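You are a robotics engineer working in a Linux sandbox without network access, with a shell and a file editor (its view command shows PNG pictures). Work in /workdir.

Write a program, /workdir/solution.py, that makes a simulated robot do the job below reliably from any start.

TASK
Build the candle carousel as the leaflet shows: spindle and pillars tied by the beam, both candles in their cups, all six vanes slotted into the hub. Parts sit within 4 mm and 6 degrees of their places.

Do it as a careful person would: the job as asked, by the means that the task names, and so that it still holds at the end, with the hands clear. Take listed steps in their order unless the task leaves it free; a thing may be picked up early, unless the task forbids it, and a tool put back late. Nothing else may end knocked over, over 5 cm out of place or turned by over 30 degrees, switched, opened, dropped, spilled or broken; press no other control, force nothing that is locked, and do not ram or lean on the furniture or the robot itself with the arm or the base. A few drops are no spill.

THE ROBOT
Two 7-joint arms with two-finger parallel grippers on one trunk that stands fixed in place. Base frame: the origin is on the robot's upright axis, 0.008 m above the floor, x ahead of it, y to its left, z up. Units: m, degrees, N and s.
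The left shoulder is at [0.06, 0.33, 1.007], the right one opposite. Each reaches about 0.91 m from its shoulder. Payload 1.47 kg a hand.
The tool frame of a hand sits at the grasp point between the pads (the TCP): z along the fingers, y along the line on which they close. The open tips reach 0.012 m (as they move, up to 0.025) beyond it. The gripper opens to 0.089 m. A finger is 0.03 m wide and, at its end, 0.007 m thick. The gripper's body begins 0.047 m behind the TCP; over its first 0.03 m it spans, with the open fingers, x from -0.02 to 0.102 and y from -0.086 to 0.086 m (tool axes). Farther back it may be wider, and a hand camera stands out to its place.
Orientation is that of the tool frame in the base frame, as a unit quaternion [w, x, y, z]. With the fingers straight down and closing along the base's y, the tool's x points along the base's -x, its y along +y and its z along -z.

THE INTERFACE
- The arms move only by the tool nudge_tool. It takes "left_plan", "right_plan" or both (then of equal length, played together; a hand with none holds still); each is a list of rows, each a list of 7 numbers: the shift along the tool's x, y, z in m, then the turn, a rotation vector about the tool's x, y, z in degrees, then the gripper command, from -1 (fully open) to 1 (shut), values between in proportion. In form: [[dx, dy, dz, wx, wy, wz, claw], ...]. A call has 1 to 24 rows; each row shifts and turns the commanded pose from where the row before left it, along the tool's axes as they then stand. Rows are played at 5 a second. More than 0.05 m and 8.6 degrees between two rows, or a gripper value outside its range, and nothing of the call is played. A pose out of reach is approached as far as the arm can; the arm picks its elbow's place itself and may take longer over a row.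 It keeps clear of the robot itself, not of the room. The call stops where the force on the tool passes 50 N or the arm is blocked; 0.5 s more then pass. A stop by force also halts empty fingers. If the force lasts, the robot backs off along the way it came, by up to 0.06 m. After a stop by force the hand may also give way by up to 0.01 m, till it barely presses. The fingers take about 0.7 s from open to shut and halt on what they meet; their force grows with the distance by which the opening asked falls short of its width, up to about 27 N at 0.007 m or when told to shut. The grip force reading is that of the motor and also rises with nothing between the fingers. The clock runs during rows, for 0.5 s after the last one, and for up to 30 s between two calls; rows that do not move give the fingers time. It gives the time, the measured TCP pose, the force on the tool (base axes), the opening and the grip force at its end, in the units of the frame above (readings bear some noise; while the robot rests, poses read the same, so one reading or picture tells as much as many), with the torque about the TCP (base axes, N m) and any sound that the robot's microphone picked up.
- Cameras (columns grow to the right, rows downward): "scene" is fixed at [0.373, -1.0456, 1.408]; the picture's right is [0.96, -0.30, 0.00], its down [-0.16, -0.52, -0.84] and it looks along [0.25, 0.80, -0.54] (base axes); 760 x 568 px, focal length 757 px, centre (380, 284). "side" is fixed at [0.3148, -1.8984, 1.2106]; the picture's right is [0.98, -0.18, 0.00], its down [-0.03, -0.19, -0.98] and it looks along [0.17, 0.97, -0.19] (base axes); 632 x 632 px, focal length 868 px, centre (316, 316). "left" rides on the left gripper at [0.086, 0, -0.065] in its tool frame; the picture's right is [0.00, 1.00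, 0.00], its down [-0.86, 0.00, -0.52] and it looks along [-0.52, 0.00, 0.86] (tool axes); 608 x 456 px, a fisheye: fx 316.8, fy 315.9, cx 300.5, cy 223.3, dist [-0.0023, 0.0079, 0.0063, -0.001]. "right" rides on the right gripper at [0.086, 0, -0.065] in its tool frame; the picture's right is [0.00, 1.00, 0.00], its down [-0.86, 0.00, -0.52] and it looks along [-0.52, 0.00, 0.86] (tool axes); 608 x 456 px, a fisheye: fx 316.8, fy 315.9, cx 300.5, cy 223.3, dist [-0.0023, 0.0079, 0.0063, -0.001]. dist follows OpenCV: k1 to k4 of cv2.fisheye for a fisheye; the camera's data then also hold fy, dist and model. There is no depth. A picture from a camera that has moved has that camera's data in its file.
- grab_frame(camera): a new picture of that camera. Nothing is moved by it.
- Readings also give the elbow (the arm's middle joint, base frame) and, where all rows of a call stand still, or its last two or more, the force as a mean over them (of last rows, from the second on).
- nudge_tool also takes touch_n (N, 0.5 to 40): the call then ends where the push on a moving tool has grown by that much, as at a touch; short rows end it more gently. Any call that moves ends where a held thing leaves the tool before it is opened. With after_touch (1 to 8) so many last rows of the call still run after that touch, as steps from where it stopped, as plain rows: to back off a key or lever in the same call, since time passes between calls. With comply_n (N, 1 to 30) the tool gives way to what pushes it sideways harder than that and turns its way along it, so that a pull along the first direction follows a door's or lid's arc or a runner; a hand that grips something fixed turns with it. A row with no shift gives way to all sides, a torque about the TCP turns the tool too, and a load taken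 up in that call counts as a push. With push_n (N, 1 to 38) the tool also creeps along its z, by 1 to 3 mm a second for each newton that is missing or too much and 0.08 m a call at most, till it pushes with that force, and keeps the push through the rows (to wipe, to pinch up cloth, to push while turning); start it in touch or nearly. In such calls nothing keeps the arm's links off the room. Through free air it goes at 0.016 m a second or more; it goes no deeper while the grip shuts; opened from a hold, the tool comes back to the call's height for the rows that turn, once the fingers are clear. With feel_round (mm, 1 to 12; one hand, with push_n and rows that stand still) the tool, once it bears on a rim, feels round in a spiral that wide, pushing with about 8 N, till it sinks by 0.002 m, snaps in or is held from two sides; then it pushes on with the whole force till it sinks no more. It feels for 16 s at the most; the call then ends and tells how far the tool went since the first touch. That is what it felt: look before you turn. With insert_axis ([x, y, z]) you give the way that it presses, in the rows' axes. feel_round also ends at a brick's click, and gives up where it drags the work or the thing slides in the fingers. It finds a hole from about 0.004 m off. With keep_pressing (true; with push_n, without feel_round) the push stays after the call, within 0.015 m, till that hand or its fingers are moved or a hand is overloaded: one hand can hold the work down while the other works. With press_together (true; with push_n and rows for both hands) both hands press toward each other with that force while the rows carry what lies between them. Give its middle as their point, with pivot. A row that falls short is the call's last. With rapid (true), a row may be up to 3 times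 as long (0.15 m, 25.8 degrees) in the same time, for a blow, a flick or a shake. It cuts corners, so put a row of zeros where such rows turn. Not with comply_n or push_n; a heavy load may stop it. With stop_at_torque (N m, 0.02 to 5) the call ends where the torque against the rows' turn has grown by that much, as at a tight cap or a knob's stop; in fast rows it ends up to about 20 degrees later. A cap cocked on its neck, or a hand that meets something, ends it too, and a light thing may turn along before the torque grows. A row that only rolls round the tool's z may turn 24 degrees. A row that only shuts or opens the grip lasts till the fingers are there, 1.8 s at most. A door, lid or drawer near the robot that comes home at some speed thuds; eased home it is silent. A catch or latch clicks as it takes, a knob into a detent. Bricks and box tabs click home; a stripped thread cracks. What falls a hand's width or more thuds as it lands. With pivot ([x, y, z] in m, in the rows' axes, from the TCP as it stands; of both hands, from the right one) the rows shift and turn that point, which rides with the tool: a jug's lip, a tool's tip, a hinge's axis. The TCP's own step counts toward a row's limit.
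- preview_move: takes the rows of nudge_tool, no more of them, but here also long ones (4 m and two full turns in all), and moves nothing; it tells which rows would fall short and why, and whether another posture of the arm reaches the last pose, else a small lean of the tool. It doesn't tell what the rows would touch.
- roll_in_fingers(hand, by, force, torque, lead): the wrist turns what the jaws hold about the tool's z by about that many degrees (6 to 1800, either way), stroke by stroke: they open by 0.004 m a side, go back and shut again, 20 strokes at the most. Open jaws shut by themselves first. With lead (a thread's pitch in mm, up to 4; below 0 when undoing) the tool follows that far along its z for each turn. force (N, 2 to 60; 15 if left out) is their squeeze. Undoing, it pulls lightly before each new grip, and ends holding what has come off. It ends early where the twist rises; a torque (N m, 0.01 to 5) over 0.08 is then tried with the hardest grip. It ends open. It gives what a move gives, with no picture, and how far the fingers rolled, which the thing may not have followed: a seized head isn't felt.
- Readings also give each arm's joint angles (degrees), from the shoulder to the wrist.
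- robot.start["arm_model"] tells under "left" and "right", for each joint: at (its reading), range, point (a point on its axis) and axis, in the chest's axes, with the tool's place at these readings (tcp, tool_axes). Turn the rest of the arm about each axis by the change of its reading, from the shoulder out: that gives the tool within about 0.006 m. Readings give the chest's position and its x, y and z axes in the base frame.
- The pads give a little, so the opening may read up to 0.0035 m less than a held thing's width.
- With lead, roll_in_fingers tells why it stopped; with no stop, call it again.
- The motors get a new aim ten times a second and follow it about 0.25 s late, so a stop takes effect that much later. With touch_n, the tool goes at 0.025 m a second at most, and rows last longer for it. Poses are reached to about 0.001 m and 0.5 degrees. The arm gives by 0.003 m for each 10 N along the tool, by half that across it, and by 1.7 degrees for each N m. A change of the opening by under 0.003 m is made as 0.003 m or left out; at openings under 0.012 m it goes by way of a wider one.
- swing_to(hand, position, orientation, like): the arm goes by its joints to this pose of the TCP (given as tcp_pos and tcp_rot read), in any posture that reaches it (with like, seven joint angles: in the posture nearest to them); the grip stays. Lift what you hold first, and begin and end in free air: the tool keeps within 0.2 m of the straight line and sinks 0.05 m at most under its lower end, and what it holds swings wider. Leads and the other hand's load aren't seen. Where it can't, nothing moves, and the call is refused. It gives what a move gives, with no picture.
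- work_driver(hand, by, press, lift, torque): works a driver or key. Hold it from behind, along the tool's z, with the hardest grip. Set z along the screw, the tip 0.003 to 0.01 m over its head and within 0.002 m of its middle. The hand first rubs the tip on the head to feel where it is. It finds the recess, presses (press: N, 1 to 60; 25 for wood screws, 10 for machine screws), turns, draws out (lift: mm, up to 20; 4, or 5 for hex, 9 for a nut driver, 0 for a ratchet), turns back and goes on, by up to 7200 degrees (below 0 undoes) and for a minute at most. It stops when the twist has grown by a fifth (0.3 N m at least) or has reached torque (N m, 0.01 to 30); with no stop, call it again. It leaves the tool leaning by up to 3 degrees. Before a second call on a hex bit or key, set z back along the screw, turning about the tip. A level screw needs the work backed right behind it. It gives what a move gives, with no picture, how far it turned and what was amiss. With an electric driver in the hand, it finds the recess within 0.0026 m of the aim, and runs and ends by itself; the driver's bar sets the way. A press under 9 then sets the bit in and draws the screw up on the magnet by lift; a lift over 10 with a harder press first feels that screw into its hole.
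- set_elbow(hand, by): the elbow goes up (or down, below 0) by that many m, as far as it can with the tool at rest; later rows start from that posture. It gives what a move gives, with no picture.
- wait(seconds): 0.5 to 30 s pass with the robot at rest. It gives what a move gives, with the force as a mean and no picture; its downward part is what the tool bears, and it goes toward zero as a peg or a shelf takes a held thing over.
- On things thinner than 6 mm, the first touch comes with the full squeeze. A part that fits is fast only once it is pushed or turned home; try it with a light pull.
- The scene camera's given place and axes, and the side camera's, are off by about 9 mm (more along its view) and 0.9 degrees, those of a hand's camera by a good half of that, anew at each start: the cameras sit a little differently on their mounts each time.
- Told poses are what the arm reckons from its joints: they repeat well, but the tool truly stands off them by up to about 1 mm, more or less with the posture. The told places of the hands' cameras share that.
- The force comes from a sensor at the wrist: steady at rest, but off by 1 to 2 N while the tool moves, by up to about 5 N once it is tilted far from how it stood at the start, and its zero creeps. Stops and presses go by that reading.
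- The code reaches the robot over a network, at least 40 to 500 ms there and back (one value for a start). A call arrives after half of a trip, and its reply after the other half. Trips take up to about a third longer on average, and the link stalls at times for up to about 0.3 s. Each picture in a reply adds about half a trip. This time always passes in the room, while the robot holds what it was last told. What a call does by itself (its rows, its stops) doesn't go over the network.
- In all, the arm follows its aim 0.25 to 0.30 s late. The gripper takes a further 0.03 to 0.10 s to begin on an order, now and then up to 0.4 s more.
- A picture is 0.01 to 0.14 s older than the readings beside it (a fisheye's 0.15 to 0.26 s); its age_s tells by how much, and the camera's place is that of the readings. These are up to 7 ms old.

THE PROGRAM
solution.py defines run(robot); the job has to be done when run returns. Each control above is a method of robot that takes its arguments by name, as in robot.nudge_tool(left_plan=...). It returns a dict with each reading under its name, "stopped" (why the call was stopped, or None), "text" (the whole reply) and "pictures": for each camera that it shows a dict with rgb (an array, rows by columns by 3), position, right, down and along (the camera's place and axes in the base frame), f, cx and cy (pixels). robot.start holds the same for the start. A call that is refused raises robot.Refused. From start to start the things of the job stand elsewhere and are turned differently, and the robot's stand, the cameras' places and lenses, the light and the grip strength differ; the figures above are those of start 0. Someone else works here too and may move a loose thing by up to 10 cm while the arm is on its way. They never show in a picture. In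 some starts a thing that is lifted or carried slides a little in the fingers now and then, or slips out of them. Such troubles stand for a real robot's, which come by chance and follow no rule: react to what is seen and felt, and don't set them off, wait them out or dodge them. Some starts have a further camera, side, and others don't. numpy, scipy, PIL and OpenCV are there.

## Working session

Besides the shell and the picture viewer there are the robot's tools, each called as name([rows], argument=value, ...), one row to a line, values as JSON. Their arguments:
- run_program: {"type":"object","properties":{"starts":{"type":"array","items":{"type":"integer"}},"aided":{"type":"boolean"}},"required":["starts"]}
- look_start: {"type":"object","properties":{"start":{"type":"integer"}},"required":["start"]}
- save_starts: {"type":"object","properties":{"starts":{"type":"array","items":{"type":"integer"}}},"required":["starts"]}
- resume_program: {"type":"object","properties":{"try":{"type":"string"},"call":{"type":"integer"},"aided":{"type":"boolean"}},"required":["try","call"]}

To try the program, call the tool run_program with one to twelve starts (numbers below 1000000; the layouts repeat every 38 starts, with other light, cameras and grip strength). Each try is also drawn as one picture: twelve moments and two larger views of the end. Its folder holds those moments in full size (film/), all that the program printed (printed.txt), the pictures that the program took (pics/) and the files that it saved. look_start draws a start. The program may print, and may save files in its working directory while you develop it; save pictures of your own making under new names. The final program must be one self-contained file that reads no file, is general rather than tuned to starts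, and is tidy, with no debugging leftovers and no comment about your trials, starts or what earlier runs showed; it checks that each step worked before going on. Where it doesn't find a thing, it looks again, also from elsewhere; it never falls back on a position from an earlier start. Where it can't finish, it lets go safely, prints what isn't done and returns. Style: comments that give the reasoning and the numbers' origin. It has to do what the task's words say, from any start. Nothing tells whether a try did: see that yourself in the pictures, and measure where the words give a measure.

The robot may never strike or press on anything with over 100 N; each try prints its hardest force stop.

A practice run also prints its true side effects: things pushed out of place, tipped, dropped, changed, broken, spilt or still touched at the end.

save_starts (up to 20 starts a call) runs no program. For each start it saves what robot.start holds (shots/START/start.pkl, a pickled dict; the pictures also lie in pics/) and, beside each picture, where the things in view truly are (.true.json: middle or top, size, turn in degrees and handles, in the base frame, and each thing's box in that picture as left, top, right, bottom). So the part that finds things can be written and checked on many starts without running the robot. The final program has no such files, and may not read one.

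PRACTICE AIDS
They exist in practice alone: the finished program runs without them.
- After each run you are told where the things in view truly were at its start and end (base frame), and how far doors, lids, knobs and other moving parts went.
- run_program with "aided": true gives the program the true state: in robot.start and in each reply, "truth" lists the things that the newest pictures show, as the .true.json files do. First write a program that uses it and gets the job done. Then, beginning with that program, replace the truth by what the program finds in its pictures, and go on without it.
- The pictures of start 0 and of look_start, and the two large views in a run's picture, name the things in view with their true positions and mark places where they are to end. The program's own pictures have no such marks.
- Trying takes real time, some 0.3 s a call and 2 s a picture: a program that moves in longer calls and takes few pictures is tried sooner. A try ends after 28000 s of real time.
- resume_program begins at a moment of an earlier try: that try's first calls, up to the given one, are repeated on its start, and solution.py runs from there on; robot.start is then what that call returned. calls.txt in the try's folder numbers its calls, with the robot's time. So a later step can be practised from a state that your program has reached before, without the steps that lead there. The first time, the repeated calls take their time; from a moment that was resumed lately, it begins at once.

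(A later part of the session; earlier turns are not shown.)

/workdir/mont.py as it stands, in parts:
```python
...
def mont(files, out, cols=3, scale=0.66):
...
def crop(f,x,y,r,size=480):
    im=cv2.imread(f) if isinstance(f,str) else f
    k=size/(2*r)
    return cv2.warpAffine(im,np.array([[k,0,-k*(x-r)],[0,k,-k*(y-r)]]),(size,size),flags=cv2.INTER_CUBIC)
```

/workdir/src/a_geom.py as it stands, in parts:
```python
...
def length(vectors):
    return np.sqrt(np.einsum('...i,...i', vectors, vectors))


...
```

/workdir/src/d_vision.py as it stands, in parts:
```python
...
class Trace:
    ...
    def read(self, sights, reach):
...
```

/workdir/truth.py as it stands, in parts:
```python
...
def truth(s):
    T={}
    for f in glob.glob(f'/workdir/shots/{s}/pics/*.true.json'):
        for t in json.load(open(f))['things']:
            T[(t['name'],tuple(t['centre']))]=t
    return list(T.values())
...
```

```bash
cd /workdir && cat models0.py dev.py lib0.py truth.py mont.py; cat D.json
```

```text
ANY, RED, WOOD, BROWN, BRASS, WHITE, GREEN, BLACK, BLUE = range(9)
def ramp(v,a,b): return np.clip((v-a)/(b-a),0,1)
def paint_maps(rgb,tint):
    l=np.log(cv2.GaussianBlur(rgb,(0,0),0.7)+6); a=l[...,0]-l[...,1]-tint[0]; b=l[...,2]-l[...,1]-tint[1]; v=rgb.max(2)
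    m=[np.full(a.shape,.7),ramp(a,.3,.6)*ramp(b+.2*a,-.15,0),ramp(b,-.1,-.22)*ramp(a,.05,.12)*ramp(a+.6*b,.2,.1),ramp(a,.1,.25)*ramp(b,.05,-.1),ramp(b,-.3,-.6)*ramp(a+.6*b,.1,-.1),ramp(np.hypot(a,b),.2,.1)*ramp(v,60,100),ramp(a,-.1,-.25)*ramp(b,0,-.15),ramp(v,90,60),ramp(b-a,.1,.25)]
    return np.array(m,np.float32)
D=dict(b_r0=97,b_z0=10,b_r1=92,b_z1=19,s_d=68,s_r=11.8,s_z=34,s_h=4.7,c_d=71,c_r=10.2,c_z=34,c_h=7.7,c_sr=16.7,c_sz=23.5,m_r=9,m_z=38,m_h=4,
 h_a=26,h_z=22,h_x0=16.2,h_x1=22.3,h_w=5,h_n=2.5,h_d=12,h_hole=3,
 v_x0=-9.5,v_x1=-4.2,v_x2=.4,v_x3=22,v_w=4.6,v_n=2.1,v_b=5.5,v_z=6,v_bz=6,v_p=35,v_t=1.3,v_y0=7.5,v_x4=74,v_y1=20,v_x5=82,v_y2=12,v_x6=84.5,
 e_l=84,e_w=12,e_z=13,e_d=70,e_h=5,e_m=3.5,
 f_w=14.6,f_z=59.5,f_y=0,f_t=6.8,f_z0=24,f_c=2,f_z1=43,f_t1=11,f_W=16,f_Z=60.3,f_W1=14,
 r_x=40,r_y=138,r_z=26,r_p=46,r_x0=9.8,r_x1=3.7,r_w=5,r_n=2.5,
 p_peg=4.5,p_z1=12,p_col=9,p_z2=22,p_r1=6.5,p_r2=7.2,p_r3=6.5,p_z3=144,p_z4=154,p_peg2=4.5,p_z5=166,
 k_r=7,k_z=66,
 d_pin=2.5,d_z0=21,d_z1=26,d_r=44,d_s=6.5,d_z2=140,d_n=2.5,d_z3=200)
def base_shape(d):
    s=Shape('base')
    s.lathe([(0,3),(d.b_r0,3),(d.b_r0,d.b_z0),(d.b_r1,d.b_z0),(d.b_r1,d.b_z1),(0,d.b_z1)],BROWN,rims=(1,2,4),flanks=False)
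    for k in (-1,1):
        s.lathe([(d.s_r,d.b_z1),(d.s_r,d.s_z),(d.s_h,d.s_z),(d.s_h,d.b_z1)],RED,(k*d.s_d,0),rims=(1,2))
        s.lathe([(d.c_sr,d.b_z1),(d.c_sr,d.c_sz),(d.c_r,d.c_sz),(d.c_r,d.c_z),(d.c_h,d.c_z),(d.c_h,d.b_z1)],BRASS,(0,k*d.c_d),rims=(1,3))
    s.lathe([(d.m_r,d.b_z1),(d.m_r,d.m_z),(d.m_h,d.m_z),(d.m_h,d.b_z1)],BRASS,rims=(1,))
    return s.finish()
def hub_shape(d):
    s=Shape('hub'); t=d.h_a*np.tan(np.pi/6)
    side=np.array([(d.h_a,-t),(d.h_a,-d.h_n),(d.h_x1,-d.h_n),(d.h_x1,-d.h_w),(d.h_x0,-d.h_w),(d.h_x0,d.h_w),(d.h_x1,d.h_w),(d.h_x1,d.h_n),(d.h_a,d.h_n)])
    o=np.vstack([side@turn(Z,60*k)[:2,:2].T for k in range(6)])
    s.prism(o,0,d.h_z,RED,walls=False); s.prism(o[::9],0,d.h_z,RED,lid=False)
    s.lathe([(d.h_hole,10),(d.h_hole,0),(10,0)],RED,rims=(1,))
    for k in range(3): s.box((-d.h_a,d.h_a),(-t,t),(0,d.h_z),turn(Z,60*k))
    return s.finish()
def vane_shape(d):
    s=Shape('vane')
    h=[(d.v_x0,-d.v_w),(d.v_x1,-d.v_w),(d.v_x1,-d.v_n),(d.v_x2,-d.v_n)]
    s.prism(h+[(x,-y) for x,y in h[::-1]],-d.v_z,d.v_z,WOOD,skip=(3,))
    h=[(d.v_x2,-d.v_n),(d.v_x2,-d.v_b),(d.v_x3,-d.v_b)]
    s.prism(h+[(x,-y) for x,y in h[::-1]],-d.v_bz,d.v_bz,WOOD,skip=(5,))
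    s.box((d.v_x0,d.v_x1),(-d.v_w,d.v_w),(-d.v_z,d.v_z));s.box((d.v_x0,d.v_x3),(-d.v_n,d.v_n),(-d.v_z,d.v_z));s.box((d.v_x2,d.v_x3),(-d.v_b,d.v_b),(-d.v_bz,d.v_bz))
    h=[(d.v_x3,-d.v_y0),(d.v_x4,-d.v_y1),(d.v_x5,-d.v_y2)]; B=turn(X,d.v_p)
    s.prism(h+[(d.v_x6,0)]+[(x,-y) for x,y in h[::-1]],-d.v_t,d.v_t,WOOD,B,skip=(6,))
    for x0,x1,y in ((22,82,7.4),(35,82,10.4),(48,80,13.5),(61,77,16.6)): s.box((x0,x1),(-y,y),(-d.v_t,d.v_t),B)
    return s.finish()
def beam_shape(d):
    s=Shape('beam')
    s.prism([(-d.e_l,-d.e_w),(d.e_l,-d.e_w),(d.e_l,d.e_w),(-d.e_l,d.e_w)],0,d.e_z,RED); s.box((-d.e_l,d.e_l),(-d.e_w,d.e_w),(0,d.e_z))
    for x,r in ((-d.e_d,d.e_h),(0,d.e_m),(d.e_d,d.e_h)): s.lathe([(11,d.e_z),(r,d.e_z),(r,0),(11,0)],RED,(x,0),rims=(1,2))
    return s.finish()
def rail_shape(d):
    s=Shape('rail'); o=[(-d.r_x,d.r_y),(-d.r_x,-d.r_y),(0,-d.r_y)]
    for k in range(6):
        h=[(0,-d.r_n),(-d.r_x1,-d.r_n),(-d.r_x1,-d.r_w),(-d.r_x0,-d.r_w)]
        o+=[(x,y+(k-2.5)*d.r_p) for x,y in h+[(x,-y) for x,y in h[::-1]]]
    o+=[(0,d.r_y)]
    s.prism(o,0,d.r_z,BROWN,walls=False); s.prism(o[:3]+o[-1:],0,d.r_z,BROWN,lid=False); s.box((-d.r_x,0),(-d.r_y,d.r_y),(0,d.r_z))
    return s.finish()
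def pillar_shape(d):
    s=Shape('pillar')
    s.lathe([(0,0),(d.p_peg,0),(d.p_peg,d.p_z1),(d.p_col,d.p_z1),(d.p_col,d.p_z2),(6.5,26),(8.3,30),(6.5,36),(d.p_r1,37),(d.p_r2,83),(d.p_r3,129),(6.5,130),(8.3,136),(6.5,140),(d.p_col,d.p_z3),(d.p_col,d.p_z4),(d.p_peg2,d.p_z4),(d.p_peg2,d.p_z5),(0,d.p_z5)],WOOD,rims=(1,3,15,17))
    return s.finish()
def candle_shape(d):
    s=Shape('candle'); s.lathe([(0,0),(d.k_r,0),(d.k_r,d.k_z),(1,72),(0,72)],RED,rims=(1,2)); return s.finish()
def spindle_shape(d):
    s=Shape('spindle')
    s.lathe([(0,0),(d.d_pin,0),(d.d_pin,d.d_z0)],ANY,rims=(1,))
    s.lathe([(0,d.d_z0),(d.d_r,d.d_z0),(d.d_r,d.d_z1),(0,d.d_z1)],WHITE,rims=(1,2))
    s.lathe([(d.d_s,d.d_z1),(d.d_s,d.d_z2),(0,d.d_z2)],WOOD,rims=(1,))
    s.lathe([(d.d_n,d.d_z2),(d.d_n,d.d_z3),(0,d.d_z3)],ANY,rims=(1,))
    return s.finish()
def hand_shape(d,gap):
    s=Shape('hand'); y=gap/MM/2; z=59.1-150+np.sqrt(55**2-(y-9)**2)
    for k in (0,180):
        F=turn(Z,k)@shift(0,(y+d.f_y)*MM,z*MM)
        # pad: outline in (x,z), drawn out along y
        P=F@turn(X,90)
        w,c,t=d.f_w,d.f_c,d.f_z
        s.prism([(-w,d.f_z0),(w,d.f_z0),(w,t-c),(w-c,t),(c-w,t),(-w,t-c)],-d.f_t,0,BLACK,P,walls=False,skip=(0,2,4))
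        W=d.f_W
        for g in (-1,1):
            s.edge((g*W,d.f_t,47),(g*W,d.f_t,57),g*X,Y,BLACK,F)
            s.edge((g*15.3,2,d.f_Z),(g*15.3,7,d.f_Z),g*X,Z,BLACK,F)
            s.edge((g*14,8,d.f_z1),(g*14,11,d.f_z1),g*X,Z,BLACK,F)
        s.box((-w,w),(0,d.f_t),(22,t-c),F); s.box((c-w,w-c),(0,d.f_t),(22,t),F); s.box((-13,13),(2,d.f_t1),(15,d.f_z1),F)
        s.box((-16,16),(3,22),(6,24),F); s.box((-12,12),(12,34),(-8,12),F)
        for (y0,z0,y1,z1,hw) in ((35,-91,y+26,z,7),(20,-76,y+11,z+15,16)):
            L=turn(Z,k)@frame(np.array([0,y0,z0])*MM,np.array([0,y1-y0,z1-z0]),X)
            s.box((-hw,hw),(-7,7),(0,55),L)
    s.box((-21,21),(-50,50),(-150,-47)); s.box((-30,30),(-48,48),(-150,-90)); s.cylinder(39,-200,-135)
    return s.finish()
import pickle,json,types,time
for f in ('src/a_geom.py','src/b_shape.py','models0.py','src/d_vision.py'): exec(compile(open(f).read(),f,'exec'))
from mont import mont,crop
np.set_printoptions(precision=2,suppress=True,linewidth=200)
def qpose(p,q):
    T=shift(*p); T[:3,:3]=Rotation.from_quat([*q[1:],q[0]]).as_matrix(); return T
def told(p): return frame(p['position'],np.array(p['along']),np.array(p['right']))
def loadpic(f):
    p=json.load(open(f+'.json')); p['rgb']=cv2.imread(f+'.png')[...,::-1].copy(); return p
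def mmdeg(T): return untwist(T)*[1e3,1e3,1e3,57.3,57.3,57.3]
class FArm:
    def __init__(s,start,h):
        st=pickle.load(open(f'shots/{start}/start.pkl','rb')); s.name=h
        s.told=inverse(qpose(st[h+'_tcp_pos'],st[h+'_tcp_rot']))@told(st['pictures'][h]); s.mount=Placed(s.told.copy())
def NS(**k): return types.SimpleNamespace(**{**D,**k})
def mkview(p,arm,gap):
    h=Thing(hand_shape(NS(),gap),np.eye(4),arm); h.make=lambda d,gap=gap:hand_shape(d,gap)
    v=View(p,arm,{arm:Placed(told(p)@inverse(arm.told))},[h],(0,0)); v.told=v.stances[arm].pose.copy(); return v
def mk(make,pose):
    t=Thing(make(NS()),pose); t.make=make; return t
def draw(view,things,k=3,box=None,others=(),size=None):
    tr=trace_all([view],things,others,2)
    px=[view.pixels(apply(view.place(t.thing),t.points)) for t in tr]
    if box is None:
        a=np.vstack(px) if px else np.array([[0,0],[608,456]]); c=(a.min(0)+a.max(0))/2; r=(a.max(0)-a.min(0)).max()/2+12; box=(c[0],c[1],r)
    x,y,r=box; size=size or 600; k=size/2/r
    im=crop(view.picture['rgb'][...,::-1].copy(),x,y,r,size)
    for t,p in zip(tr,px):
        pl,cl=t.nearest_edges(np.zeros(t.count))
        for q,e,c in zip(p,pl,cl):
            cv2.circle(im,tuple(int(v) for v in np.round((q-[x-r,y-r])*k*16)),20,(0,255,0) if abs(e)<.5 and c>.2 else (0,255,255) if abs(e)<1 and c>.1 else (255,0,255),-1,cv2.LINE_AA,4)
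    return im
def shapefit(pairs,doubts,names,others=lambda v:(),its=4,reach=2,priors={}):
    loose=list(doubts); pri=[inverse(priors.get(n,n.pose)) for n in loose]; N=6*len(loose); M=len(names)
    F=np.zeros((N+M,N+M))
    for i,n in enumerate(loose): F[6*i:6*i+6,6*i:6*i+6]=np.linalg.inv(doubts[n])
    F[N:,N:]=np.eye(M)/1.5**2
    from scipy.spatial import cKDTree
    for it in range(its):
        H=F.copy(); g=-F@np.r_[np.concatenate([untwist(p@n.pose) for p,n in zip(pri,loose)]),np.zeros(M)]; cache={}; R={}
        for v,t in pairs:
            tr=Trace(v,t,others(v),reach)
            if not tr.count: continue
            J=np.c_[tr.gradient(loose),np.zeros((tr.count,M))]; G=tr.gradient([t])[:,:3]
            eye=apply(inverse(v.place(t)),v.camera[:3,3])
            for j,n in enumerate(names):
                if n[0] not in KEY[t.shape.name]: continue
                if (t.make,n) not in cache: cache[t.make,n]=t.make(NS(**{n:D[n]+.002}))
                P=cache[t.make,n].outline(eye)[0]; dd,ii=cKDTree(P).query(tr.points)
                J[:,N+j]=((P[ii]-tr.points)*G).sum(1)/.002*(dd<1e-5)
            pl,cl=tr.nearest_edges(np.zeros(tr.count)); tol=reach*(.5 if it<its/2 else .25)
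            w=(cl/.3)**2/(1+(pl/tol)**2/2)**2
            H+=J.T@(J*w[:,None]); g+=J.T@(w*pl); R.setdefault(t.shape.name,[]).append(pl[cl>.3])
        x=np.linalg.solve(H,g)
        for n,s in zip(loose,x[:N].reshape(-1,6)): n.pose=n.pose@twist(s)
        for n,s in zip(names,x[N:]): D[n]+=s
        cache={}
        for v,t in pairs:
            if t.make not in cache: cache[t.make]=t.make(NS())
            t.shape=cache[t.make]
    sd=np.sqrt(np.diag(np.linalg.inv(H)))[N:]
    print({k:round(float(np.median(abs(np.concatenate(r)))),3) for k,r in R.items()})
    print(' '.join(f'{n}={D[n]:.2f}({s:.2f})' for n,s in zip(names,sd)))
KEY=dict(base='bscm',hub='h',vane='v',beam='e',hand='f',rail='r',pillar='p',candle='k',spindle='d')
import numpy as np, pickle, time
from scipy.spatial.transform import Rotation as Rot
def quat2R(q): return Rot.from_quat([q[1],q[2],q[3],q[0]]).as_matrix()
def R2quat(R):
    x,y,z,w=Rot.from_matrix(R).as_quat(); return [float(w),float(x),float(y),float(z)]
def rz(a): return Rot.from_euler('z',a,degrees=True).as_matrix()
def ry(a): return Rot.from_euler('y',a,degrees=True).as_matrix()
def rx(a): return Rot.from_euler('x',a,degrees=True).as_matrix()
DOWN=np.diag([-1.,1,-1])
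CAM=np.array([0.086,0,-0.065]); CAMD=np.array([-0.517,0,0.856])
class Arm:
    def __init__(s,robot,hand):
        s.r=robot; s.h=hand; s.grip=-1; s.upd(robot.start)
    def upd(s,rep):
        s.rep=rep; s.p=np.array(rep[s.h+'_tcp_pos']); s.R=quat2R(rep[s.h+'_tcp_rot']); s.q=np.array(rep[s.h+'_joint angles'])
        s.f=np.array(rep[s.h+'_ft_force']); s.gap=rep[s.h+'_finger_gap']
    def rows(s,p,R,step=0.04,ang=8):
        rv=Rot.from_matrix(s.R.T@R).as_rotvec(degrees=True); d=np.asarray(p)-s.p
        n=max(1,int(np.ceil(max(np.linalg.norm(d)/step,np.linalg.norm(rv)/ang))))
        out=[];Rk=s.R
        for k in range(n):
            out.append([*map(float,Rk.T@d/n),*map(float,rv/n),s.grip]); Rk=Rk@Rot.from_rotvec(rv/n,degrees=True).as_matrix()
        return out
    def play(s,rows,**k):
        for i in range(0,len(rows),24):
            rep=s.r.nudge_tool(**{s.h+'_plan':rows[i:i+24]},**k); s.upd(rep)
            if rep['stopped']: print('STOP',rep['stopped']); break
        return rep
    def go(s,p,R=None,step=0.04,**k):
        R=s.R if R is None else R
        rep=s.play(s.rows(p,R,step),**k)
        print(s.h,'go err',np.round((s.p-p)*1000,1),round(np.degrees(Rot.from_matrix(s.R.T@R).magnitude()),2),s.q,s.f)
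        return rep
    def swing(s,p,R,**k):
        rep=s.r.swing_to(hand=s.h,position=list(map(float,p)),orientation=R2quat(R),**k); s.upd(rep)
        print(s.h,'swing err',np.round((s.p-p)*1000,1),round(np.degrees(Rot.from_matrix(s.R.T@R).magnitude()),2),s.q,s.f)
        return rep
    def claw(s,g):
        s.grip=g; return s.play([[0,0,0,0,0,0,g]])
    def view(s,target,dist,yaw=0,pitch=0,off=0):
        R=rz(yaw)@ry(-pitch)@DOWN
        p=np.asarray(target)-R@(CAM+dist*(ry(off)@CAMD))
        return p,R
import json, glob, pickle, numpy as np
def truth(s):
    T={}
    for f in glob.glob(f'/workdir/shots/{s}/pics/*.true.json'):
        for t in json.load(open(f))['things']:
            T[(t['name'],tuple(t['centre']))]=t
    return list(T.values())
if __name__=='__main__':
    for s in range(38):
        T=truth(s)
        st=pickle.load(open(f'shots/{s}/start.pkl','rb'))
        o=f'{s:2d} '
        for n in ['base','spindle','beam','hub','parts block']:
            for t in T:
                if t['name']=='carousel '+n: o+=f"{n[:4]}({t['centre'][0]:.2f},{t['centre'][1]:.2f},{t['yaw']:.0f}) "
        o+=f" z{[t['foot_top_z'][0] for t in T if 'base' in t['name']]}"
        V=[t for t in T if 'vane' in t['name']]
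        R=[t for t in V if t['tilt']<10]
        o+=f" rack{len(R)}({np.mean([t['centre'][0] for t in R]):.2f},{np.mean([t['centre'][1] for t in R]):.2f},{R[0]['yaw']:.0f})"
        for t in V:
            if t['tilt']>=10: o+=f" v({t['centre'][0]:.2f},{t['centre'][1]:.2f},{t['yaw']:.0f},t{t['tilt']})"
        o+=str(set(t['name'] for t in T if 'carousel' not in t['name']) or '')
        print(o, len(T))
    import collections
    print(collections.Counter((t['name'],tuple(t['size'])) for s in range(38) for t in truth(s)))
import sys, cv2, numpy as np
def mont(files, out, cols=3, scale=0.66):
    ims=[cv2.imread(f) if isinstance(f,str) else f for f in files]
    ims=[cv2.resize(i,None,fx=scale,fy=scale,interpolation=cv2.INTER_AREA if scale<1 else cv2.INTER_CUBIC) for i in ims]
    h=max(i.shape[0] for i in ims); w=max(i.shape[1] for i in ims)
    rows=(len(ims)+cols-1)//cols
    M=np.zeros((rows*h,cols*w,3),np.uint8)
    for k,i in enumerate(ims):
        M[k//cols*h:k//cols*h+i.shape[0],k%cols*w:k%cols*w+i.shape[1]]=i
        if isinstance(files[k],str): cv2.putText(M,files[k][-30:],(k%cols*w+3,k//cols*h+12),0,0.4,(0,255,255),1)
    cv2.imwrite(out,M)
if __name__=='__main__':
    mont(sys.argv[4:],sys.argv[1],int(sys.argv[2]),float(sys.argv[3]))
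def crop(f,x,y,r,size=480):
    im=cv2.imread(f) if isinstance(f,str) else f
    k=size/(2*r)
    return cv2.warpAffine(im,np.array([[k,0,-k*(x-r)],[0,k,-k*(y-r)]]),(size,size),flags=cv2.INTER_CUBIC)
{"b_r0": 97.27432729720432, "b_z0": 6.806815560938191, "b_r1": 92.12739565556907, "b_z1": 15.777558088485035, "s_d": 68.25173328775033, "s_r": 11.81607425298937, "s_z": 31.080713718428832, "s_h": 4.633020396202778, "c_d": 71.31854456866424, "c_r": 10.171344031993948, "c_z": 30.84991525827395, "c_h": 7.75551612821502, "c_sr": 16.45031267865555, "c_sz": 21.64250136813517, "m_r": 8.791898961981039, "m_z": 35.2688734810135, "m_h": 4, "h_a": 25.880777223847595, "h_z": 21.79942143431865, "h_x0": 15.79503675623933, "h_x1": 22.196335101947867, "h_w": 5.271491620181523, "h_n": 2.8517113933519487, "h_d": 12, "h_hole": 3, "v_x0": -9.952605707595103, "v_x1": -4.241248370108078, "v_x2": 0.35546707605147304, "v_x3": 23.81015679648457, "v_w": 4.789939623117994, "v_n": 2.5802054372526078, "v_b": 5.936045474798091, "v_z": 5.890848328468566, "v_bz": 5.649663228067086, "v_p": 34.7560723652012, "v_t": 1.2464002284368936, "v_y0": 7.9097204830733645, "v_x4": 74.12704392028718, "v_y1": 19.83632390617405, "v_x5": 82.04542869470274, "v_y2": 12.017649778986861, "v_x6": 84.12331145517217, "e_l": 83.76320719947081, "e_w": 11.920690702280979, "e_z": 12.577882691207158, "e_d": 67.98530340492498, "e_h": 4.210272416115436, "e_m": 2.615736606143619, "f_w": 14.611541760365782, "f_z": 59.41243465936055, "f_y": 0.09954754905498904, "f_t": 6.781854632409168, "f_z0": 24, "f_c": 2, "f_z1": 43.44650938032846, "f_t1": 11, "f_W": 16.040848248933067, "f_Z": 58.972410233188164, "f_W1": 14, "r_x": 39.77843464134169, "r_y": 138.40731026962712, "r_z": 25.759915216703813, "r_p": 46.243614898015664, "r_x0": 10.356398497850519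, "r_x1": 3.844426439628514, "r_w": 5.021460696018012, "r_n": 2.597893782792235, "p_peg": 4.291121518400831, "p_z1": 12.466978476833258, "p_col": 8.971688717499001, "p_z2": 19.037979615349606, "p_r1": 6.952747999691859, "p_r2": 6.987093056791392, "p_r3": 6.966849704735873, "p_z3": 141.7521935027924, "p_z4": 153.37998863574984, "p_peg2": 4.521050422821032, "p_z5": 165.46051693874284, "k_r": 6.779803215749497, "k_z": 63.70024608300956, "d_pin": 2.0115058511475277, "d_z0": 23.271976220443715, "d_z1": 27.763489723890512, "d_r": 43.74411677044256, "d_s": 6.479553192129079, "d_z2": 133.9095719203432, "d_n": 2.4667929346717434, "d_z3": 199.03820660697676}
```

View /workdir/start0/pics/000_scene.png

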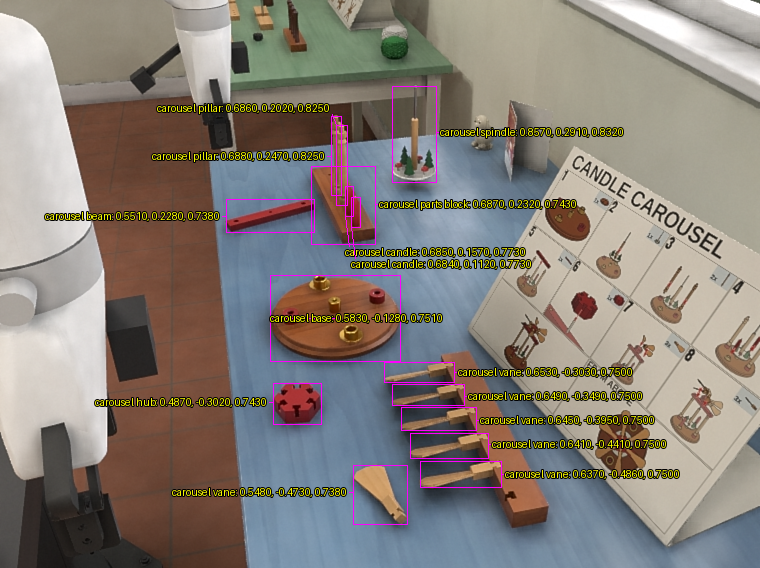

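```bash
cd /workdir && cat ex4.py && python -c "
import pickle,json
st=pickle.load(open('shots/0/start.pkl','rb'))
for k,v in st.items():
    if k not in('pictures','text'): print(k,json.dumps(v,default=str)[:1500])
for k,p in st['pictures'].items(): print(k,{a:b for a,b in p.items() if a!='rgb'})
from truth import truth
for t in truth(0): print(t)
"
```

```text
def run(robot):
    np.set_printoptions(precision=2,suppress=True,linewidth=200)
    L=Arm(robot,'left'); A=Arm(robot,'right')
    AW=rz(180)@DOWN
    T={}
    def upd(rep):
        for t in rep['truth']: T[t['name']]=[u for u in rep['truth'] if u['name']==t['name']]
    upd(robot.start)
    log=[]
    def pic(a,tag):
        a.play([[0,0,0,0,0,0,a.grip]])
        r=robot.grab_frame(camera=a.h); upd(r)
        log.append(dict(tag=tag,hand=a.h,pic=r['pictures'][a.h],rep={k:v for k,v in a.rep.items() if k not in('truth','pictures')},truth=r['truth']))
        pickle.dump(log,open('log.pkl','wb'))
    def c(n,i=0): return np.array(T['carousel '+n][i]['centre'])
    def yaw(n,i=0): return T['carousel '+n][i]['yaw']
    def gap(g): return 1-2*g/0.0889
    like=[0,0,0,100,0,70,0]
    tz=T['carousel base'][0]['foot_top_z'][0]
    def home(a): a.swing([0.42,0.36 if a is L else -0.36,1.08],AW,like=like)
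    home(A);home(L)
    for a,s in ((A,1),(L,-1)):
        b=c('base')
        for k,(y,p,d) in enumerate([(0,20,.22),(80,0,.2),(-70,0,.2),(20,55,.22)]):
            a.grip=[-1,0.8,0,-1][k]
            P,R=a.view(b,d,180+s*y,-p,12); a.go(P,R); pic(a,'base')
        home(a)
    # base: lift by the bearing
    b=c('base'); R=rz(20)@AW
    A.grip=gap(0.04); A.go([b[0],b[1],tz+0.12],R); pic(A,'base'); b=c('base')
    A.go([b[0],b[1],tz+0.12],R)
    A.go([b[0],b[1],tz+0.048],R,step=0.01); r=A.claw(1); print('base gap',A.gap)
    A.go(A.p+[0,0,0.03],step=0.005); print('weight',robot.wait(seconds=1)['right_ft_force'])
    A.go([0.47,0.0,A.p[2]],rz(60)@AW,step=0.02); A.go(A.p-[0,0,0.031],step=0.004); A.claw(-1); A.go(A.p+[0,0,0.1]); pic(A,'base2'); 
    # hub underside
    h=c('hub'); y=(yaw('hub')+90+30)%60-30
    A.go([h[0],h[1],tz+0.1],rz(y)@AW); pic(A,'hub'); h=c('hub'); y=(yaw('hub')+90+30)%60-30
    A.go([h[0],h[1],tz+0.08],rz(y+90)@AW); pic(A,'hub')
    A.go([h[0],h[1],tz+0.08],rz(y)@AW); pic(A,'hub')
    A.go([h[0],h[1],tz+0.028],rz(y)@AW,step=0.01); A.claw(1); print('hub gap',A.gap); pic(A,'hubheld')
    A.go(A.p+[0,0,0.1]); A.go([0.45,-0.05,1.0],rz(60)@ry(-60)@AW)
    R=rz(-80)@ry(-95)@AW
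    L.swing(A.p-R@(CAM+0.2*ry(10)@CAMD),R); pic(L,'hubheld'); pic(A,'hubheld')
    A.go([0.45,-0.05,1.0],rz(90)@ry(-90)@AW); pic(L,'hubheld')
    A.go([h[0],h[1],tz+0.1],rz(y)@AW);A.go([h[0],h[1],tz+0.029],step=0.01);A.claw(-1);A.go(A.p+[0,0,0.15])
    home(L)
    R=rz(80)@ry(-100)@AW
    A.swing(np.array([0.45,0.08,0.97])-R@(CAM+0.21*ry(10)@CAMD),R)
    for n,zg,up in (('pillar',0.15,0.06),('candle',0.06,0.02),('spindle',0.125,0.05)):
        p=c(n); R=rz(0)@ry(-45)@AW
        L.grip=gap(0.04)
        g=np.array([p[0],p[1],tz+zg])-R[:,2]*0.012
        L.go([g[0]-0.07,g[1],1.03],R)
        L.go(g-R[:,2]*0.1,R); pic(L,n)
        p=min((np.array(t['centre']) for t in T['carousel '+n]),key=lambda q:np.linalg.norm(q-p)); g=np.array([p[0],p[1],tz+zg])-R[:,2]*0.012
        L.go(g-R[:,2]*0.05,R); pic(L,n)
        L.go(g,R,step=0.01); L.claw(1); print(n,'gap',L.gap)
        L.go(g+[0,0,0.03],R,step=0.005); L.go([g[0],g[1],1.08],R)
        for y in (0,-30):
            L.go([0.45,0.1,0.97+up],rz(y)@R); pic(A,n+'held'); pic(L,n+'held')
        L.go([0.45,0.06,0.97+2*up],R); pic(A,n+'held')
        L.go([0.45,0.1,1.1],R)
        L.go([g[0],g[1],1.08],R); L.go(g+[0,0,0.03],R); L.go(g+[0,0,0.025],R); L.go(g,R,step=0.004,touch_n=5); L.claw(gap(0.04)); L.go(g-R[:,2]*0.1,R); L.go([L.p[0],L.p[1],1.03],R)
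stopped null
t 0.0
left_tcp_pos [0.4595, 0.0527, 0.9866]
left_tcp_rot [0.0, 0.0, 1.0, 0.0]
left_ft_force [0.0, 0.0, 0.0]
left_torque [0.0, 0.0, 0.0]
left_finger_gap 0.0889
left_grasp_force 0.2
left_joint angles [25.6, 2.5, 9.4, 110.8, -0.4, 66.7, -144.9]
left_elbow [0.115, 0.294, 1.2971]
right_tcp_pos [0.2964, -0.6535, 1.0362]
right_tcp_rot [0.001, 0.0, 1.0, 0.0]
right_ft_force [0.0, 0.0, 0.0]
right_torque [0.0, 0.0, 0.0]
right_finger_gap 0.0889
right_grasp_force 0.0
right_joint angles [-22.6, -17.3, -27.3, 121.2, -8.1, 74.4, 133.3]
right_elbow [0.011, -0.336, 1.301]
chest position [0.0001, -0.0, 1.007]
chest axes [[1.0, 0.0004, 0.0], [-0.0004, 1.0, 0.0], [0.0, 0.0, 1.0]]
arm_model {"left": {"at": [25.58, 2.55, 9.36, 110.76, -0.44, 66.75, -144.9], "range": [[-175.0, 175.0], [-116.0, 118.0], [-175.0, 175.0], [-3.0, 181.0], [-175.0, 175.0], [-95.0, 178.0], [-175.0, 175.0]], "point": [[0.06, 0.33, 0.0], [0.06, 0.33, 0.0], [0.0717, 0.3244, 0.2927], [0.1147, 0.2943, 0.2904], [0.3975, 0.0962, 0.2263], [0.3975, 0.0962, 0.2263], [0.4596, 0.0525, 0.1292]], "axis": [[0.0, 0.0, -1.0], [0.4318, 0.902, 0.0], [-0.0401, 0.0192, -0.999], [0.5727, 0.8198, -0.0072], [-0.7514, 0.5284, 0.3951], [0.5752, 0.818, -0.0002], [0.0004, -0.0001, 1.0]], "slides": [false, false, false, false, false, false, false], "tcp": [0.4596, 0.0525, -0.0206], "tool_axes": [[-1.0, 0.0002, 0.0004], [0.0002, 1.0, 0.0001], [-0.0004, 0.0001, -1.0]]}, "right": {"at": [-22.62, -17.33, -27.31, 121.16, -8.12, 74.44, 133.34], "range": [[-175.0, 175.0], [-116.0, 118.0], [-175.0, 175.0], [-3.0, 181.0], [-175.0, 175.0], [-95.0, 178.0], [-175.0, 175.0]], "point": [[0.06, -0.33, 0.0], [0.06, -0.33, 0.0], [-0.0206, -0.2964, 0.2797], [0.0113, -0.3358, 0.2936], [0.2438, -0.5983, 0.2759], [0.2438, -0.5983, 0.2759], [0.2961, -0.6536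, 0.179]], "axis": [[0.0, 0.0, 1.0], [0.3847, 0.9231, 0.0], [-0.2749, 0.1146, 0.9546], [0.7461, 0.6517, 0.1367], [0.6612, -0.7009, -0.2675], [0.7275, 0.6861, 0.0006], [0.0009, -0.0001, -1.0]], "slides": [false, false, false, false, false, false, false], "tcp": [0.2962, -0.6536, 0.0292], "tool_axes": [[-1.0, 0.0003, -0.0009], [0.0003, 1.0, -0.0001], [0.0009, -0.0001, -1.0]]}}
scene {'position': array([ 0.373 , -1.0456,  1.408 ]), 'right': array([ 0.9552, -0.296 ,  0.    ]), 'down': array([-0.161 , -0.5194, -0.8392]), 'along': array([ 0.2484,  0.8016, -0.5438]), 'f': 756.8, 'cx': 380.0, 'cy': 284.0, 'age_s': 0.074}
right {'position': array([ 0.2103, -0.6537,  1.1025]), 'right': array([1.e-04, 1.e+00, 9.e-04]), 'down': array([ 8.556e-01, -6.000e-04,  5.176e-01]), 'along': array([ 5.176e-01,  7.000e-04, -8.556e-01]), 'f': 316.8, 'cx': 300.5, 'cy': 223.3, 'fy': 315.9, 'dist': array([-0.0023,  0.0079,  0.0063, -0.001 ]), 'model': 'fisheye', 'age_s': 0.199}
left {'position': array([0.3726, 0.053 , 1.0498]), 'right': array([1.e-04, 1.e+00, 9.e-04]), 'down': array([ 8.563e-01, -5.000e-04,  5.164e-01]), 'along': array([ 5.164e-01,  7.000e-04, -8.563e-01]), 'f': 316.8, 'cx': 300.5, 'cy': 223.3, 'fy': 315.9, 'dist': array([-0.0023,  0.0079,  0.0063, -0.001 ]), 'model': 'fisheye', 'age_s': 0.22}
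side {'position': array([ 0.3148, -1.8984,  1.2106]), 'right': array([ 0.9841, -0.1778,  0.    ]), 'down': array([-0.034 , -0.188 , -0.9816]), 'along': array([ 0.1745,  0.9659, -0.191 ]), 'f': 868.2, 'cx': 316.0, 'cy': 316.0, 'age_s': 0.09}
{'name': 'carousel base', 'centre': [0.583, -0.128, 0.751], 'size': [0.194, 0.194, 0.038], 'yaw': 5.0, 'tilt': 0, 'foot_top_z': [0.732, 0.77], 'box': [91, 156, 231, 300]}
{'name': 'carousel spindle', 'centre': [0.857, 0.291, 0.832], 'size': [0.088, 0.088, 0.2], 'yaw': 112.0, 'tilt': 0, 'foot_top_z': [0.732, 0.932], 'box': [395, 355, 474, 460]}
{'name': 'carousel pillar', 'centre': [0.688, 0.247, 0.825], 'size': [0.018, 0.018, 0.166], 'yaw': -2.0, 'tilt': 0, 'foot_top_z': [0.742, 0.908]}
{'name': 'carousel candle', 'centre': [0.685, 0.157, 0.773], 'size': [0.014, 0.014, 0.072], 'yaw': -2.0, 'tilt': 0, 'foot_top_z': [0.737, 0.809], 'box': [368, 303, 389, 341]}
{'name': 'carousel pillar', 'centre': [0.686, 0.202, 0.825], 'size': [0.018, 0.018, 0.166], 'yaw': -2.0, 'tilt': 0, 'foot_top_z': [0.742, 0.908], 'box': [392, 299, 440, 403]}
{'name': 'carousel candle', 'centre': [0.684, 0.112, 0.773], 'size': [0.014, 0.014, 0.072], 'yaw': -2.0, 'tilt': 0, 'foot_top_z': [0.737, 0.809], 'box': [337, 303, 353, 341]}
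{'name': 'carousel beam', 'centre': [0.551, 0.228, 0.738], 'size': [0.168, 0.024, 0.013], 'yaw': 13.0, 'tilt': 0, 'foot_top_z': [0.732, 0.745], 'box': [431, 144, 459, 273]}
{'name': 'carousel hub', 'centre': [0.487, -0.302, 0.743], 'size': [0.052, 0.06, 0.022], 'yaw': 137.0, 'tilt': 0, 'foot_top_z': [0.732, 0.754], 'box': [12, 147, 56, 198]}
{'name': 'carousel vane', 'centre': [0.653, -0.303, 0.75], 'size': [0.094, 0.034, 0.025], 'yaw': 175.0, 'tilt': 3, 'foot_top_z': [0.735, 0.765], 'box': [49, 248, 80, 300]}
{'name': 'carousel vane', 'centre': [0.649, -0.349, 0.75], 'size': [0.094, 0.034, 0.025], 'yaw': 175.0, 'tilt': 3, 'foot_top_z': [0.735, 0.765], 'box': [30, 244, 60, 295]}
{'name': 'carousel vane', 'centre': [0.645, -0.395, 0.75], 'size': [0.094, 0.034, 0.025], 'yaw': 175.0, 'tilt': 3, 'foot_top_z': [0.735, 0.765], 'box': [12, 240, 41, 291]}
{'name': 'carousel vane', 'centre': [0.641, -0.441, 0.75], 'size': [0.094, 0.034, 0.025], 'yaw': 175.0, 'tilt': 3, 'foot_top_z': [0.735, 0.765], 'box': [-4, 238, 24, 287]}
{'name': 'carousel vane', 'centre': [0.637, -0.486, 0.75], 'size': [0.094, 0.034, 0.025], 'yaw': 175.0, 'tilt': 3, 'foot_top_z': [0.735, 0.765], 'box': [-19, 235, 9, 282]}
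{'name': 'carousel vane', 'centre': [0.548, -0.473, 0.738], 'size': [0.094, 0.034, 0.025], 'yaw': 98.0, 'tilt': 34, 'foot_top_z': [0.713, 0.764], 'box': [-31, 197, 4, 221]}
{'name': 'carousel parts block', 'centre': [0.687, 0.232, 0.743], 'size': [0.28, 0.06, 0.023], 'yaw': -92.0, 'tilt': 0, 'foot_top_z': [0.732, 0.755], 'box': [325, 271, 513, 328]}
```

```bash
cd /workdir && cat t2.py | head -60; python -c "
exec(open('dev.py').read())
L=pickle.load(open('runs/006_start3/log.pkl','rb'))
mont([L[i]['pic']['rgb'][...,::-1].copy() for i in (14,19,20,26,33,37)],'v/a.png',3,1)
"
```

```text
from dev import *
S={}
pairs=[];doubts={};pri={};oth={}
def tp(t,dz): return shift(*t['centre'])@turn(Z,t['yaw'])@shift(0,0,-dz)
def add(th,vs,db,hu=doubt(1,(.1,.1,.5))):
    pri[th]=th.pose.copy(); doubts[th]=db; hunt(vs,[th],th,hu,reach=8)
    for v in vs: pairs.append((v,th)); doubts[v.stances[v.arm]]=doubt(.3,.05); pri[v.stances[v.arm]]=v.told; oth.setdefault(v,[]).append(th)
    return th
def tr(log,i,n): return max((t for t in log[i]['truth'] if n in t['name']),key=lambda t:t['centre'][2])
flat=doubt(.4,(.01,.01,1))
for s,bp in ((3,shift(.565,.042,.7323)@turn(Z,-83)),(11,shift(.581,-.04,.7403)@turn(Z,-81)),(0,shift(.583,-.128,.7317)@turn(Z,5))):
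    arms={h:FArm(s,h) for h in (('left','right') if s else ('right',))}
    if s:
        log=pickle.load(open(f'runs/006_start{s}/log.pkl','rb'))
        V=[mkview(l['pic'],arms[l['hand']],l['rep'][l['hand']+'_finger_gap']) for l in log]; VB=V[:9]
    else:
        V={n:mkview(loadpic(f'runs/003_start0/pics/{n:03d}_right'),arms['right'],.0889) for n in (5,7,10,12,15,17,20,22,25)}; VB=[V[n] for n in (5,7,22,25)]
    base=mk(base_shape,bp); T={}; S[s]=(arms,V,T)
    for a in arms.values():
        vs=[v for v in VB if v.arm is a]
        hunt(vs,[base],a.mount,doubt(3,.5),reach=20)
        settle([(v,base) for v in vs]+[(v,v.hands[0]) for v in vs],{a.mount:doubt(3,.5)},reaches=(4,3,2))
        doubts[a.mount]=doubt(5,1)
    T['base']=add(base,VB,flat); pairs+=[(v,v.hands[0]) for v in VB]
names=[n for n in D if n[0] in 'bscm' and n not in('m_h',)]+'f_w f_z f_y f_t f_z1 f_W f_Z'.split()
shapefit(pairs,doubts,names,reach=3,priors=pri);shapefit(pairs,doubts,names,priors=pri)
for s in (3,11):
    arms,V,T=S[s]; log=pickle.load(open(f'runs/006_start{s}/log.pkl','rb'))
    T['hub']=add(mk(hub_shape,tp(tr(log,12,'hub'),.011)),V[10:13],flat)
    T['beam']=add(mk(beam_shape,tp(tr(log,20,'beam'),.0065)),[V[i] for i in (20,27,34,19,26)],flat)
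    for n,mkk,h,ii in (('pillar',pillar_shape,.083,(19,21,23)),('candle',candle_shape,.036,(26,30)),('spindle',spindle_shape,.1,(33,35,37))):
        for i in ii: T[n,i]=add(mk(mkk,tp(tr(log,i,n),h)),[V[i]],doubt(.4,(.3,.3,.01)),doubt(1,(.5,.5,.01)))
arms,V,T=S[3];log=pickle.load(open(f'runs/006_start3/log.pkl','rb'))
T['sp']=add(mk(spindle_shape,shift(.704,.468,.7323)),[V[31],V[32]],flat)
for k,(x,y) in enumerate(((.546,.246),(.542,.201))): T['c',k]=add(mk(candle_shape,shift(x,y,.7373)),[V[24],V[25],V[18],V[2]],flat)
T['p']=add(mk(pillar_shape,shift(.5505,.291,.7423)),[V[24],V[17],V[18]],flat)
arms,V,T=S[0]
T['hub']=add(mk(hub_shape,shift(.488,-.378,.7317)@turn(Z,140)),[V[5],V[20]],flat)
T['rail']=add(mk(rail_shape,shift(.7,-.423,.7317)@turn(Z,175)@shift(.02)),[V[n] for n in (10,12,15,17,20)],flat)
T['v0']=add(mk(vane_shape,shift(.548,-.473,.738)@turn(Z,98)@turn(Y,4)@turn(X,-34)@shift(-.0375)),[V[n] for n in (10,12,15,20)],doubt(1,2),doubt(1,1))
T['v1']=add(mk(vane_shape,shift(.637,-.486,.750)@turn(Z,175)@turn(Y,3)@shift(-.0375)),[V[n] for n in (10,12,15,17,20)],doubt(1,1),doubt(1,1))
T['v2']=add(mk(vane_shape,shift(.641,-.441,.750)@turn(Z,175)@turn(Y,3)@shift(-.0375)),[V[n] for n in (10,12,15,17,20)],doubt(1,1),doubt(1,1))
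names+=[n for n in D if n[0] in 'hvrepkd' and n not in 'h_d h_hole'.split()]
o=lambda v:oth[v]
shapefit(pairs,doubts,names,o,reach=4,priors=pri);shapefit(pairs,doubts,names,o,its=6,priors=pri)
for s,(arms,V,T) in S.items():
    for a in arms.values(): print(a.name,a.mount.pose[:3,3]*1e3,mmdeg(inverse(a.told)@a.mount.pose))
for k in ('v0','v1','v2'): print(T[k].pose[:3,3]*1e3,Rotation.from_matrix(T[k].pose[:3,:3]).as_euler('ZYX',degrees=True),mmdeg(inverse(T['rail'].pose)@T[k].pose))
json.dump(D,open('D.json','w'))
_,V3,T3=S[3]
mont([draw(V[10],[T['v0']],size=480),draw(V[12],[T['v0']],size=480),draw(V[20],[T['v1']],others=[T['rail']],size=480),draw(V[5],[T['hub']],size=480),draw(V[25],[T['base']],size=480),draw(V3[21],[T3['pillar',21]],size=480),draw(V3[35],[T3['spindle',35]],size=480),draw(V3[25],[T3['c',0],T3['c',1]],size=480)],'v/a.png',4,1)
```

View /workdir/v/a.png

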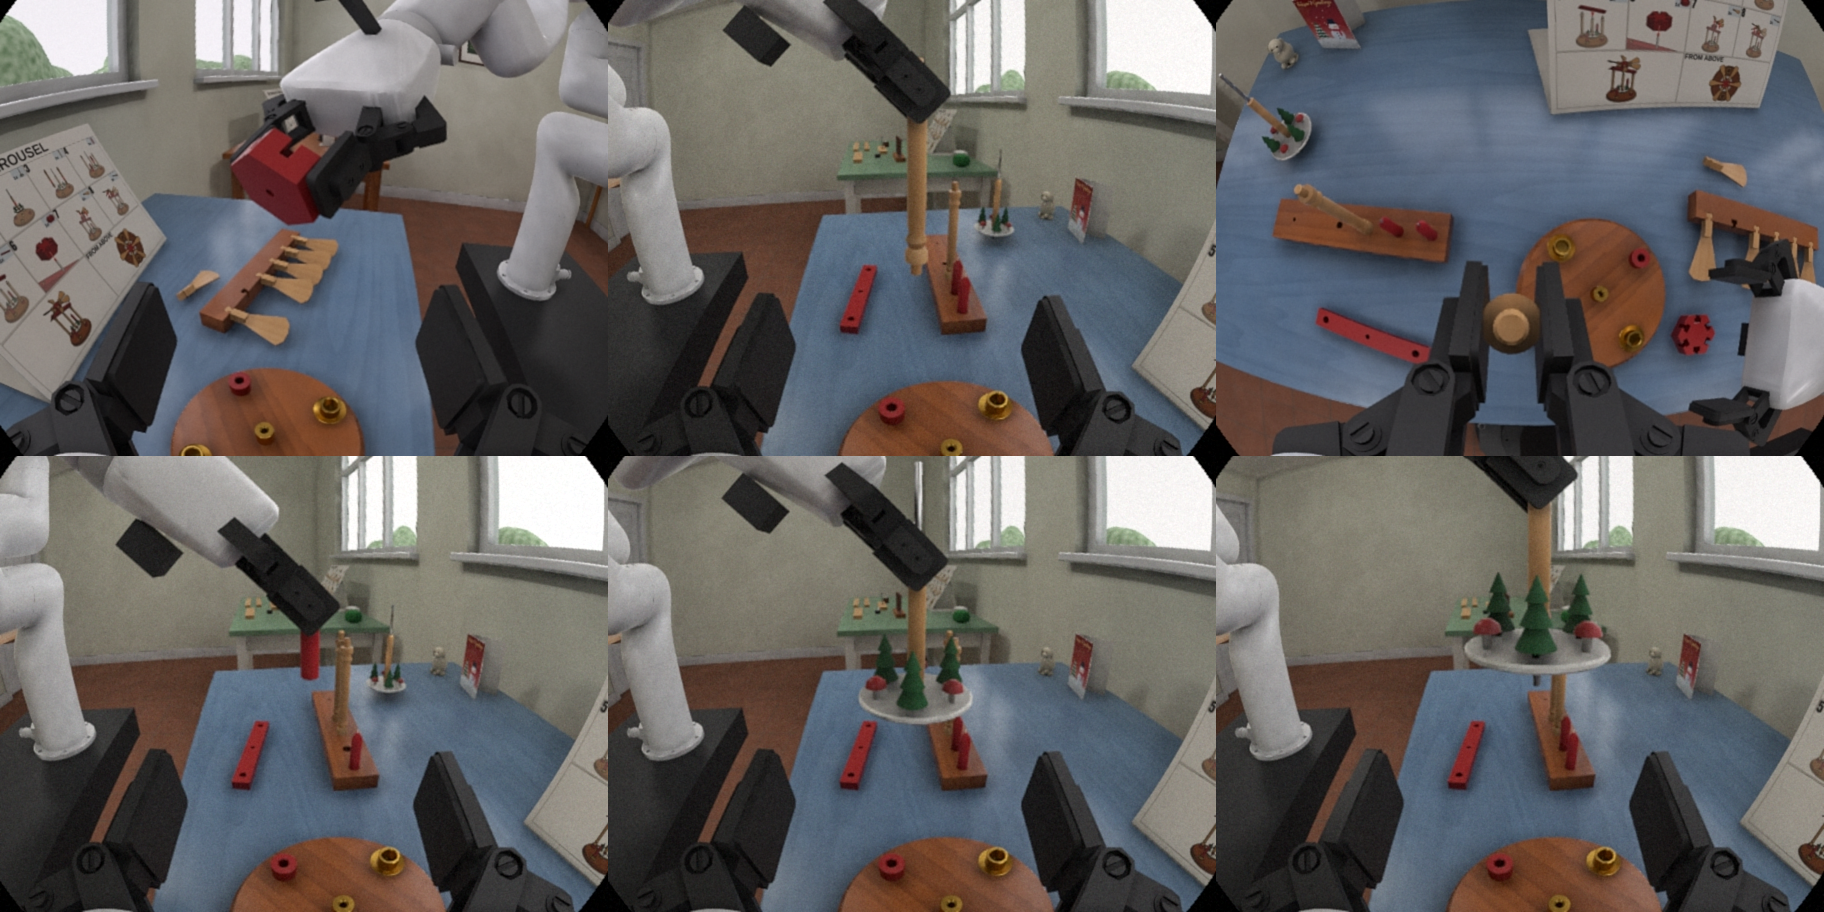

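View /workdir/start0/pics/000_side.png

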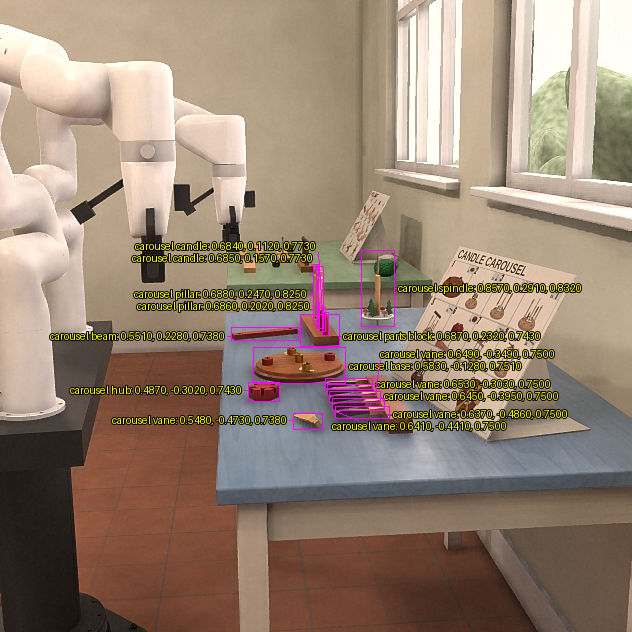

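```bash
cd /workdir && python -c "
exec(open('dev.py').read())
P=[];Q=[]
for s in range(38):
    st=pickle.load(open(f'shots/{s}/start.pkl','rb'))
    P.append(np.r_[st['left_tcp_pos'],st['right_tcp_pos'],st['chest position'],st['left_finger_gap']]);Q.append(np.r_[st['left_joint angles'],st['right_joint angles']])
P=np.array(P);Q=np.array(Q);print(P.min(0),P.max(0),Q.min(0),Q.max(0),sep='\n'); print(np.min(length(P[:,:3]-P[:,3:6])))
L=pickle.load(open('runs/006_start3/log.pkl','rb'))
for i in (0,1,2,3,4,5,6,7,14,17,18,19,21,25,32):
    l=L[i];h=l['hand'];print(i,h,l['rep'][h+'_tcp_pos'],l['rep'][h+'_joint angles'])
c=lambda i,x,y,r:crop(L[i]['pic']['rgb'][...,::-1].copy(),x,y,r,600)
mont([c(23,310,160,130),c(37,322,170,90),c(24,300,228,228),c(30,310,130,70),c(17,300,228,228),c(32,300,228,228)],'v/a.png',3,1)
"
```

```text
[ 0.31  0.05  0.98  0.3  -0.67  0.98 -0.   -0.    1.01  0.09]
[ 0.52  0.67  1.1   0.57 -0.08  1.09  0.    0.    1.01  0.09]
[ -91.9  -50.7  -62.7   92.9  -36.1   66.4 -166.1  -42.4  -52.4  -81.5   97.4  -49.1   66.8 -156.7]
[ 91.8   9.6  72.5 127.9  22.9  97.6 154.2 117.2   9.6  24.1 128.    6.6  97.6 142.5]
0.2755857216910919
0 right [0.5033, 0.042, 0.8797] [16.3, 20.3, 29.2, 113.1, -37.7, 40.0, 70.2]
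1 right [0.5607, 0.0215, 0.8748] [1.7, 41.1, 45.4, 86.6, -31.1, 65.4, -26.8]
2 right [0.5582, 0.0611, 0.8747] [25.9, 38.2, 17.0, 79.9, -11.5, 63.8, 114.8]
3 right [0.4484, -0.0006, 0.8214] [40.8, 12.3, 4.2, 138.9, -136.9, 31.4, 155.3]
4 left [0.5021, 0.0437, 0.8785] [6.0, 9.9, 29.8, 127.0, -32.1, 31.7, 60.2]
5 left [0.5617, 0.0612, 0.8754] [-6.6, 30.4, 41.3, 99.8, -23.1, 58.6, -36.6]
6 left [0.5583, 0.0225, 0.8754] [19.3, 28.0, 14.9, 95.7, -8.4, 57.6, 107.1]
7 left [0.4473, 0.0845, 0.8215] [29.6, 4.6, 5.7, 148.8, -154.1, 30.1, 165.7]
14 left [0.4296, 0.0681, 0.9749] [99.7, -83.3, -89.2, 152.4, 56.6, 13.1, -142.7]
17 left [0.4761, 0.3368, 0.9607] [1.0, -28.9, -0.4, 167.6, 7.3, -3.5, -7.0]
18 left [0.5113, 0.3351, 0.9264] [5.7, -13.2, -4.7, 163.1, 6.5, -15.2, -6.5]
19 right [0.4278, -0.0454, 0.9368] [38.0, 19.0, -31.0, 147.7, 113.6, 103.2, -161.3]
21 right [0.4279, -0.0454, 0.9368] [38.0, 19.0, -31.0, 147.7, 113.6, 103.2, -161.3]
25 left [0.5029, 0.2453, 0.8356] [-12.4, 14.4, 38.1, 158.9, 37.7, -41.1, -18.4]
32 left [0.6606, 0.4672, 0.9002] [-22.8, 18.5, 16.3, 117.9, 84.3, 1.5, -92.9]
```

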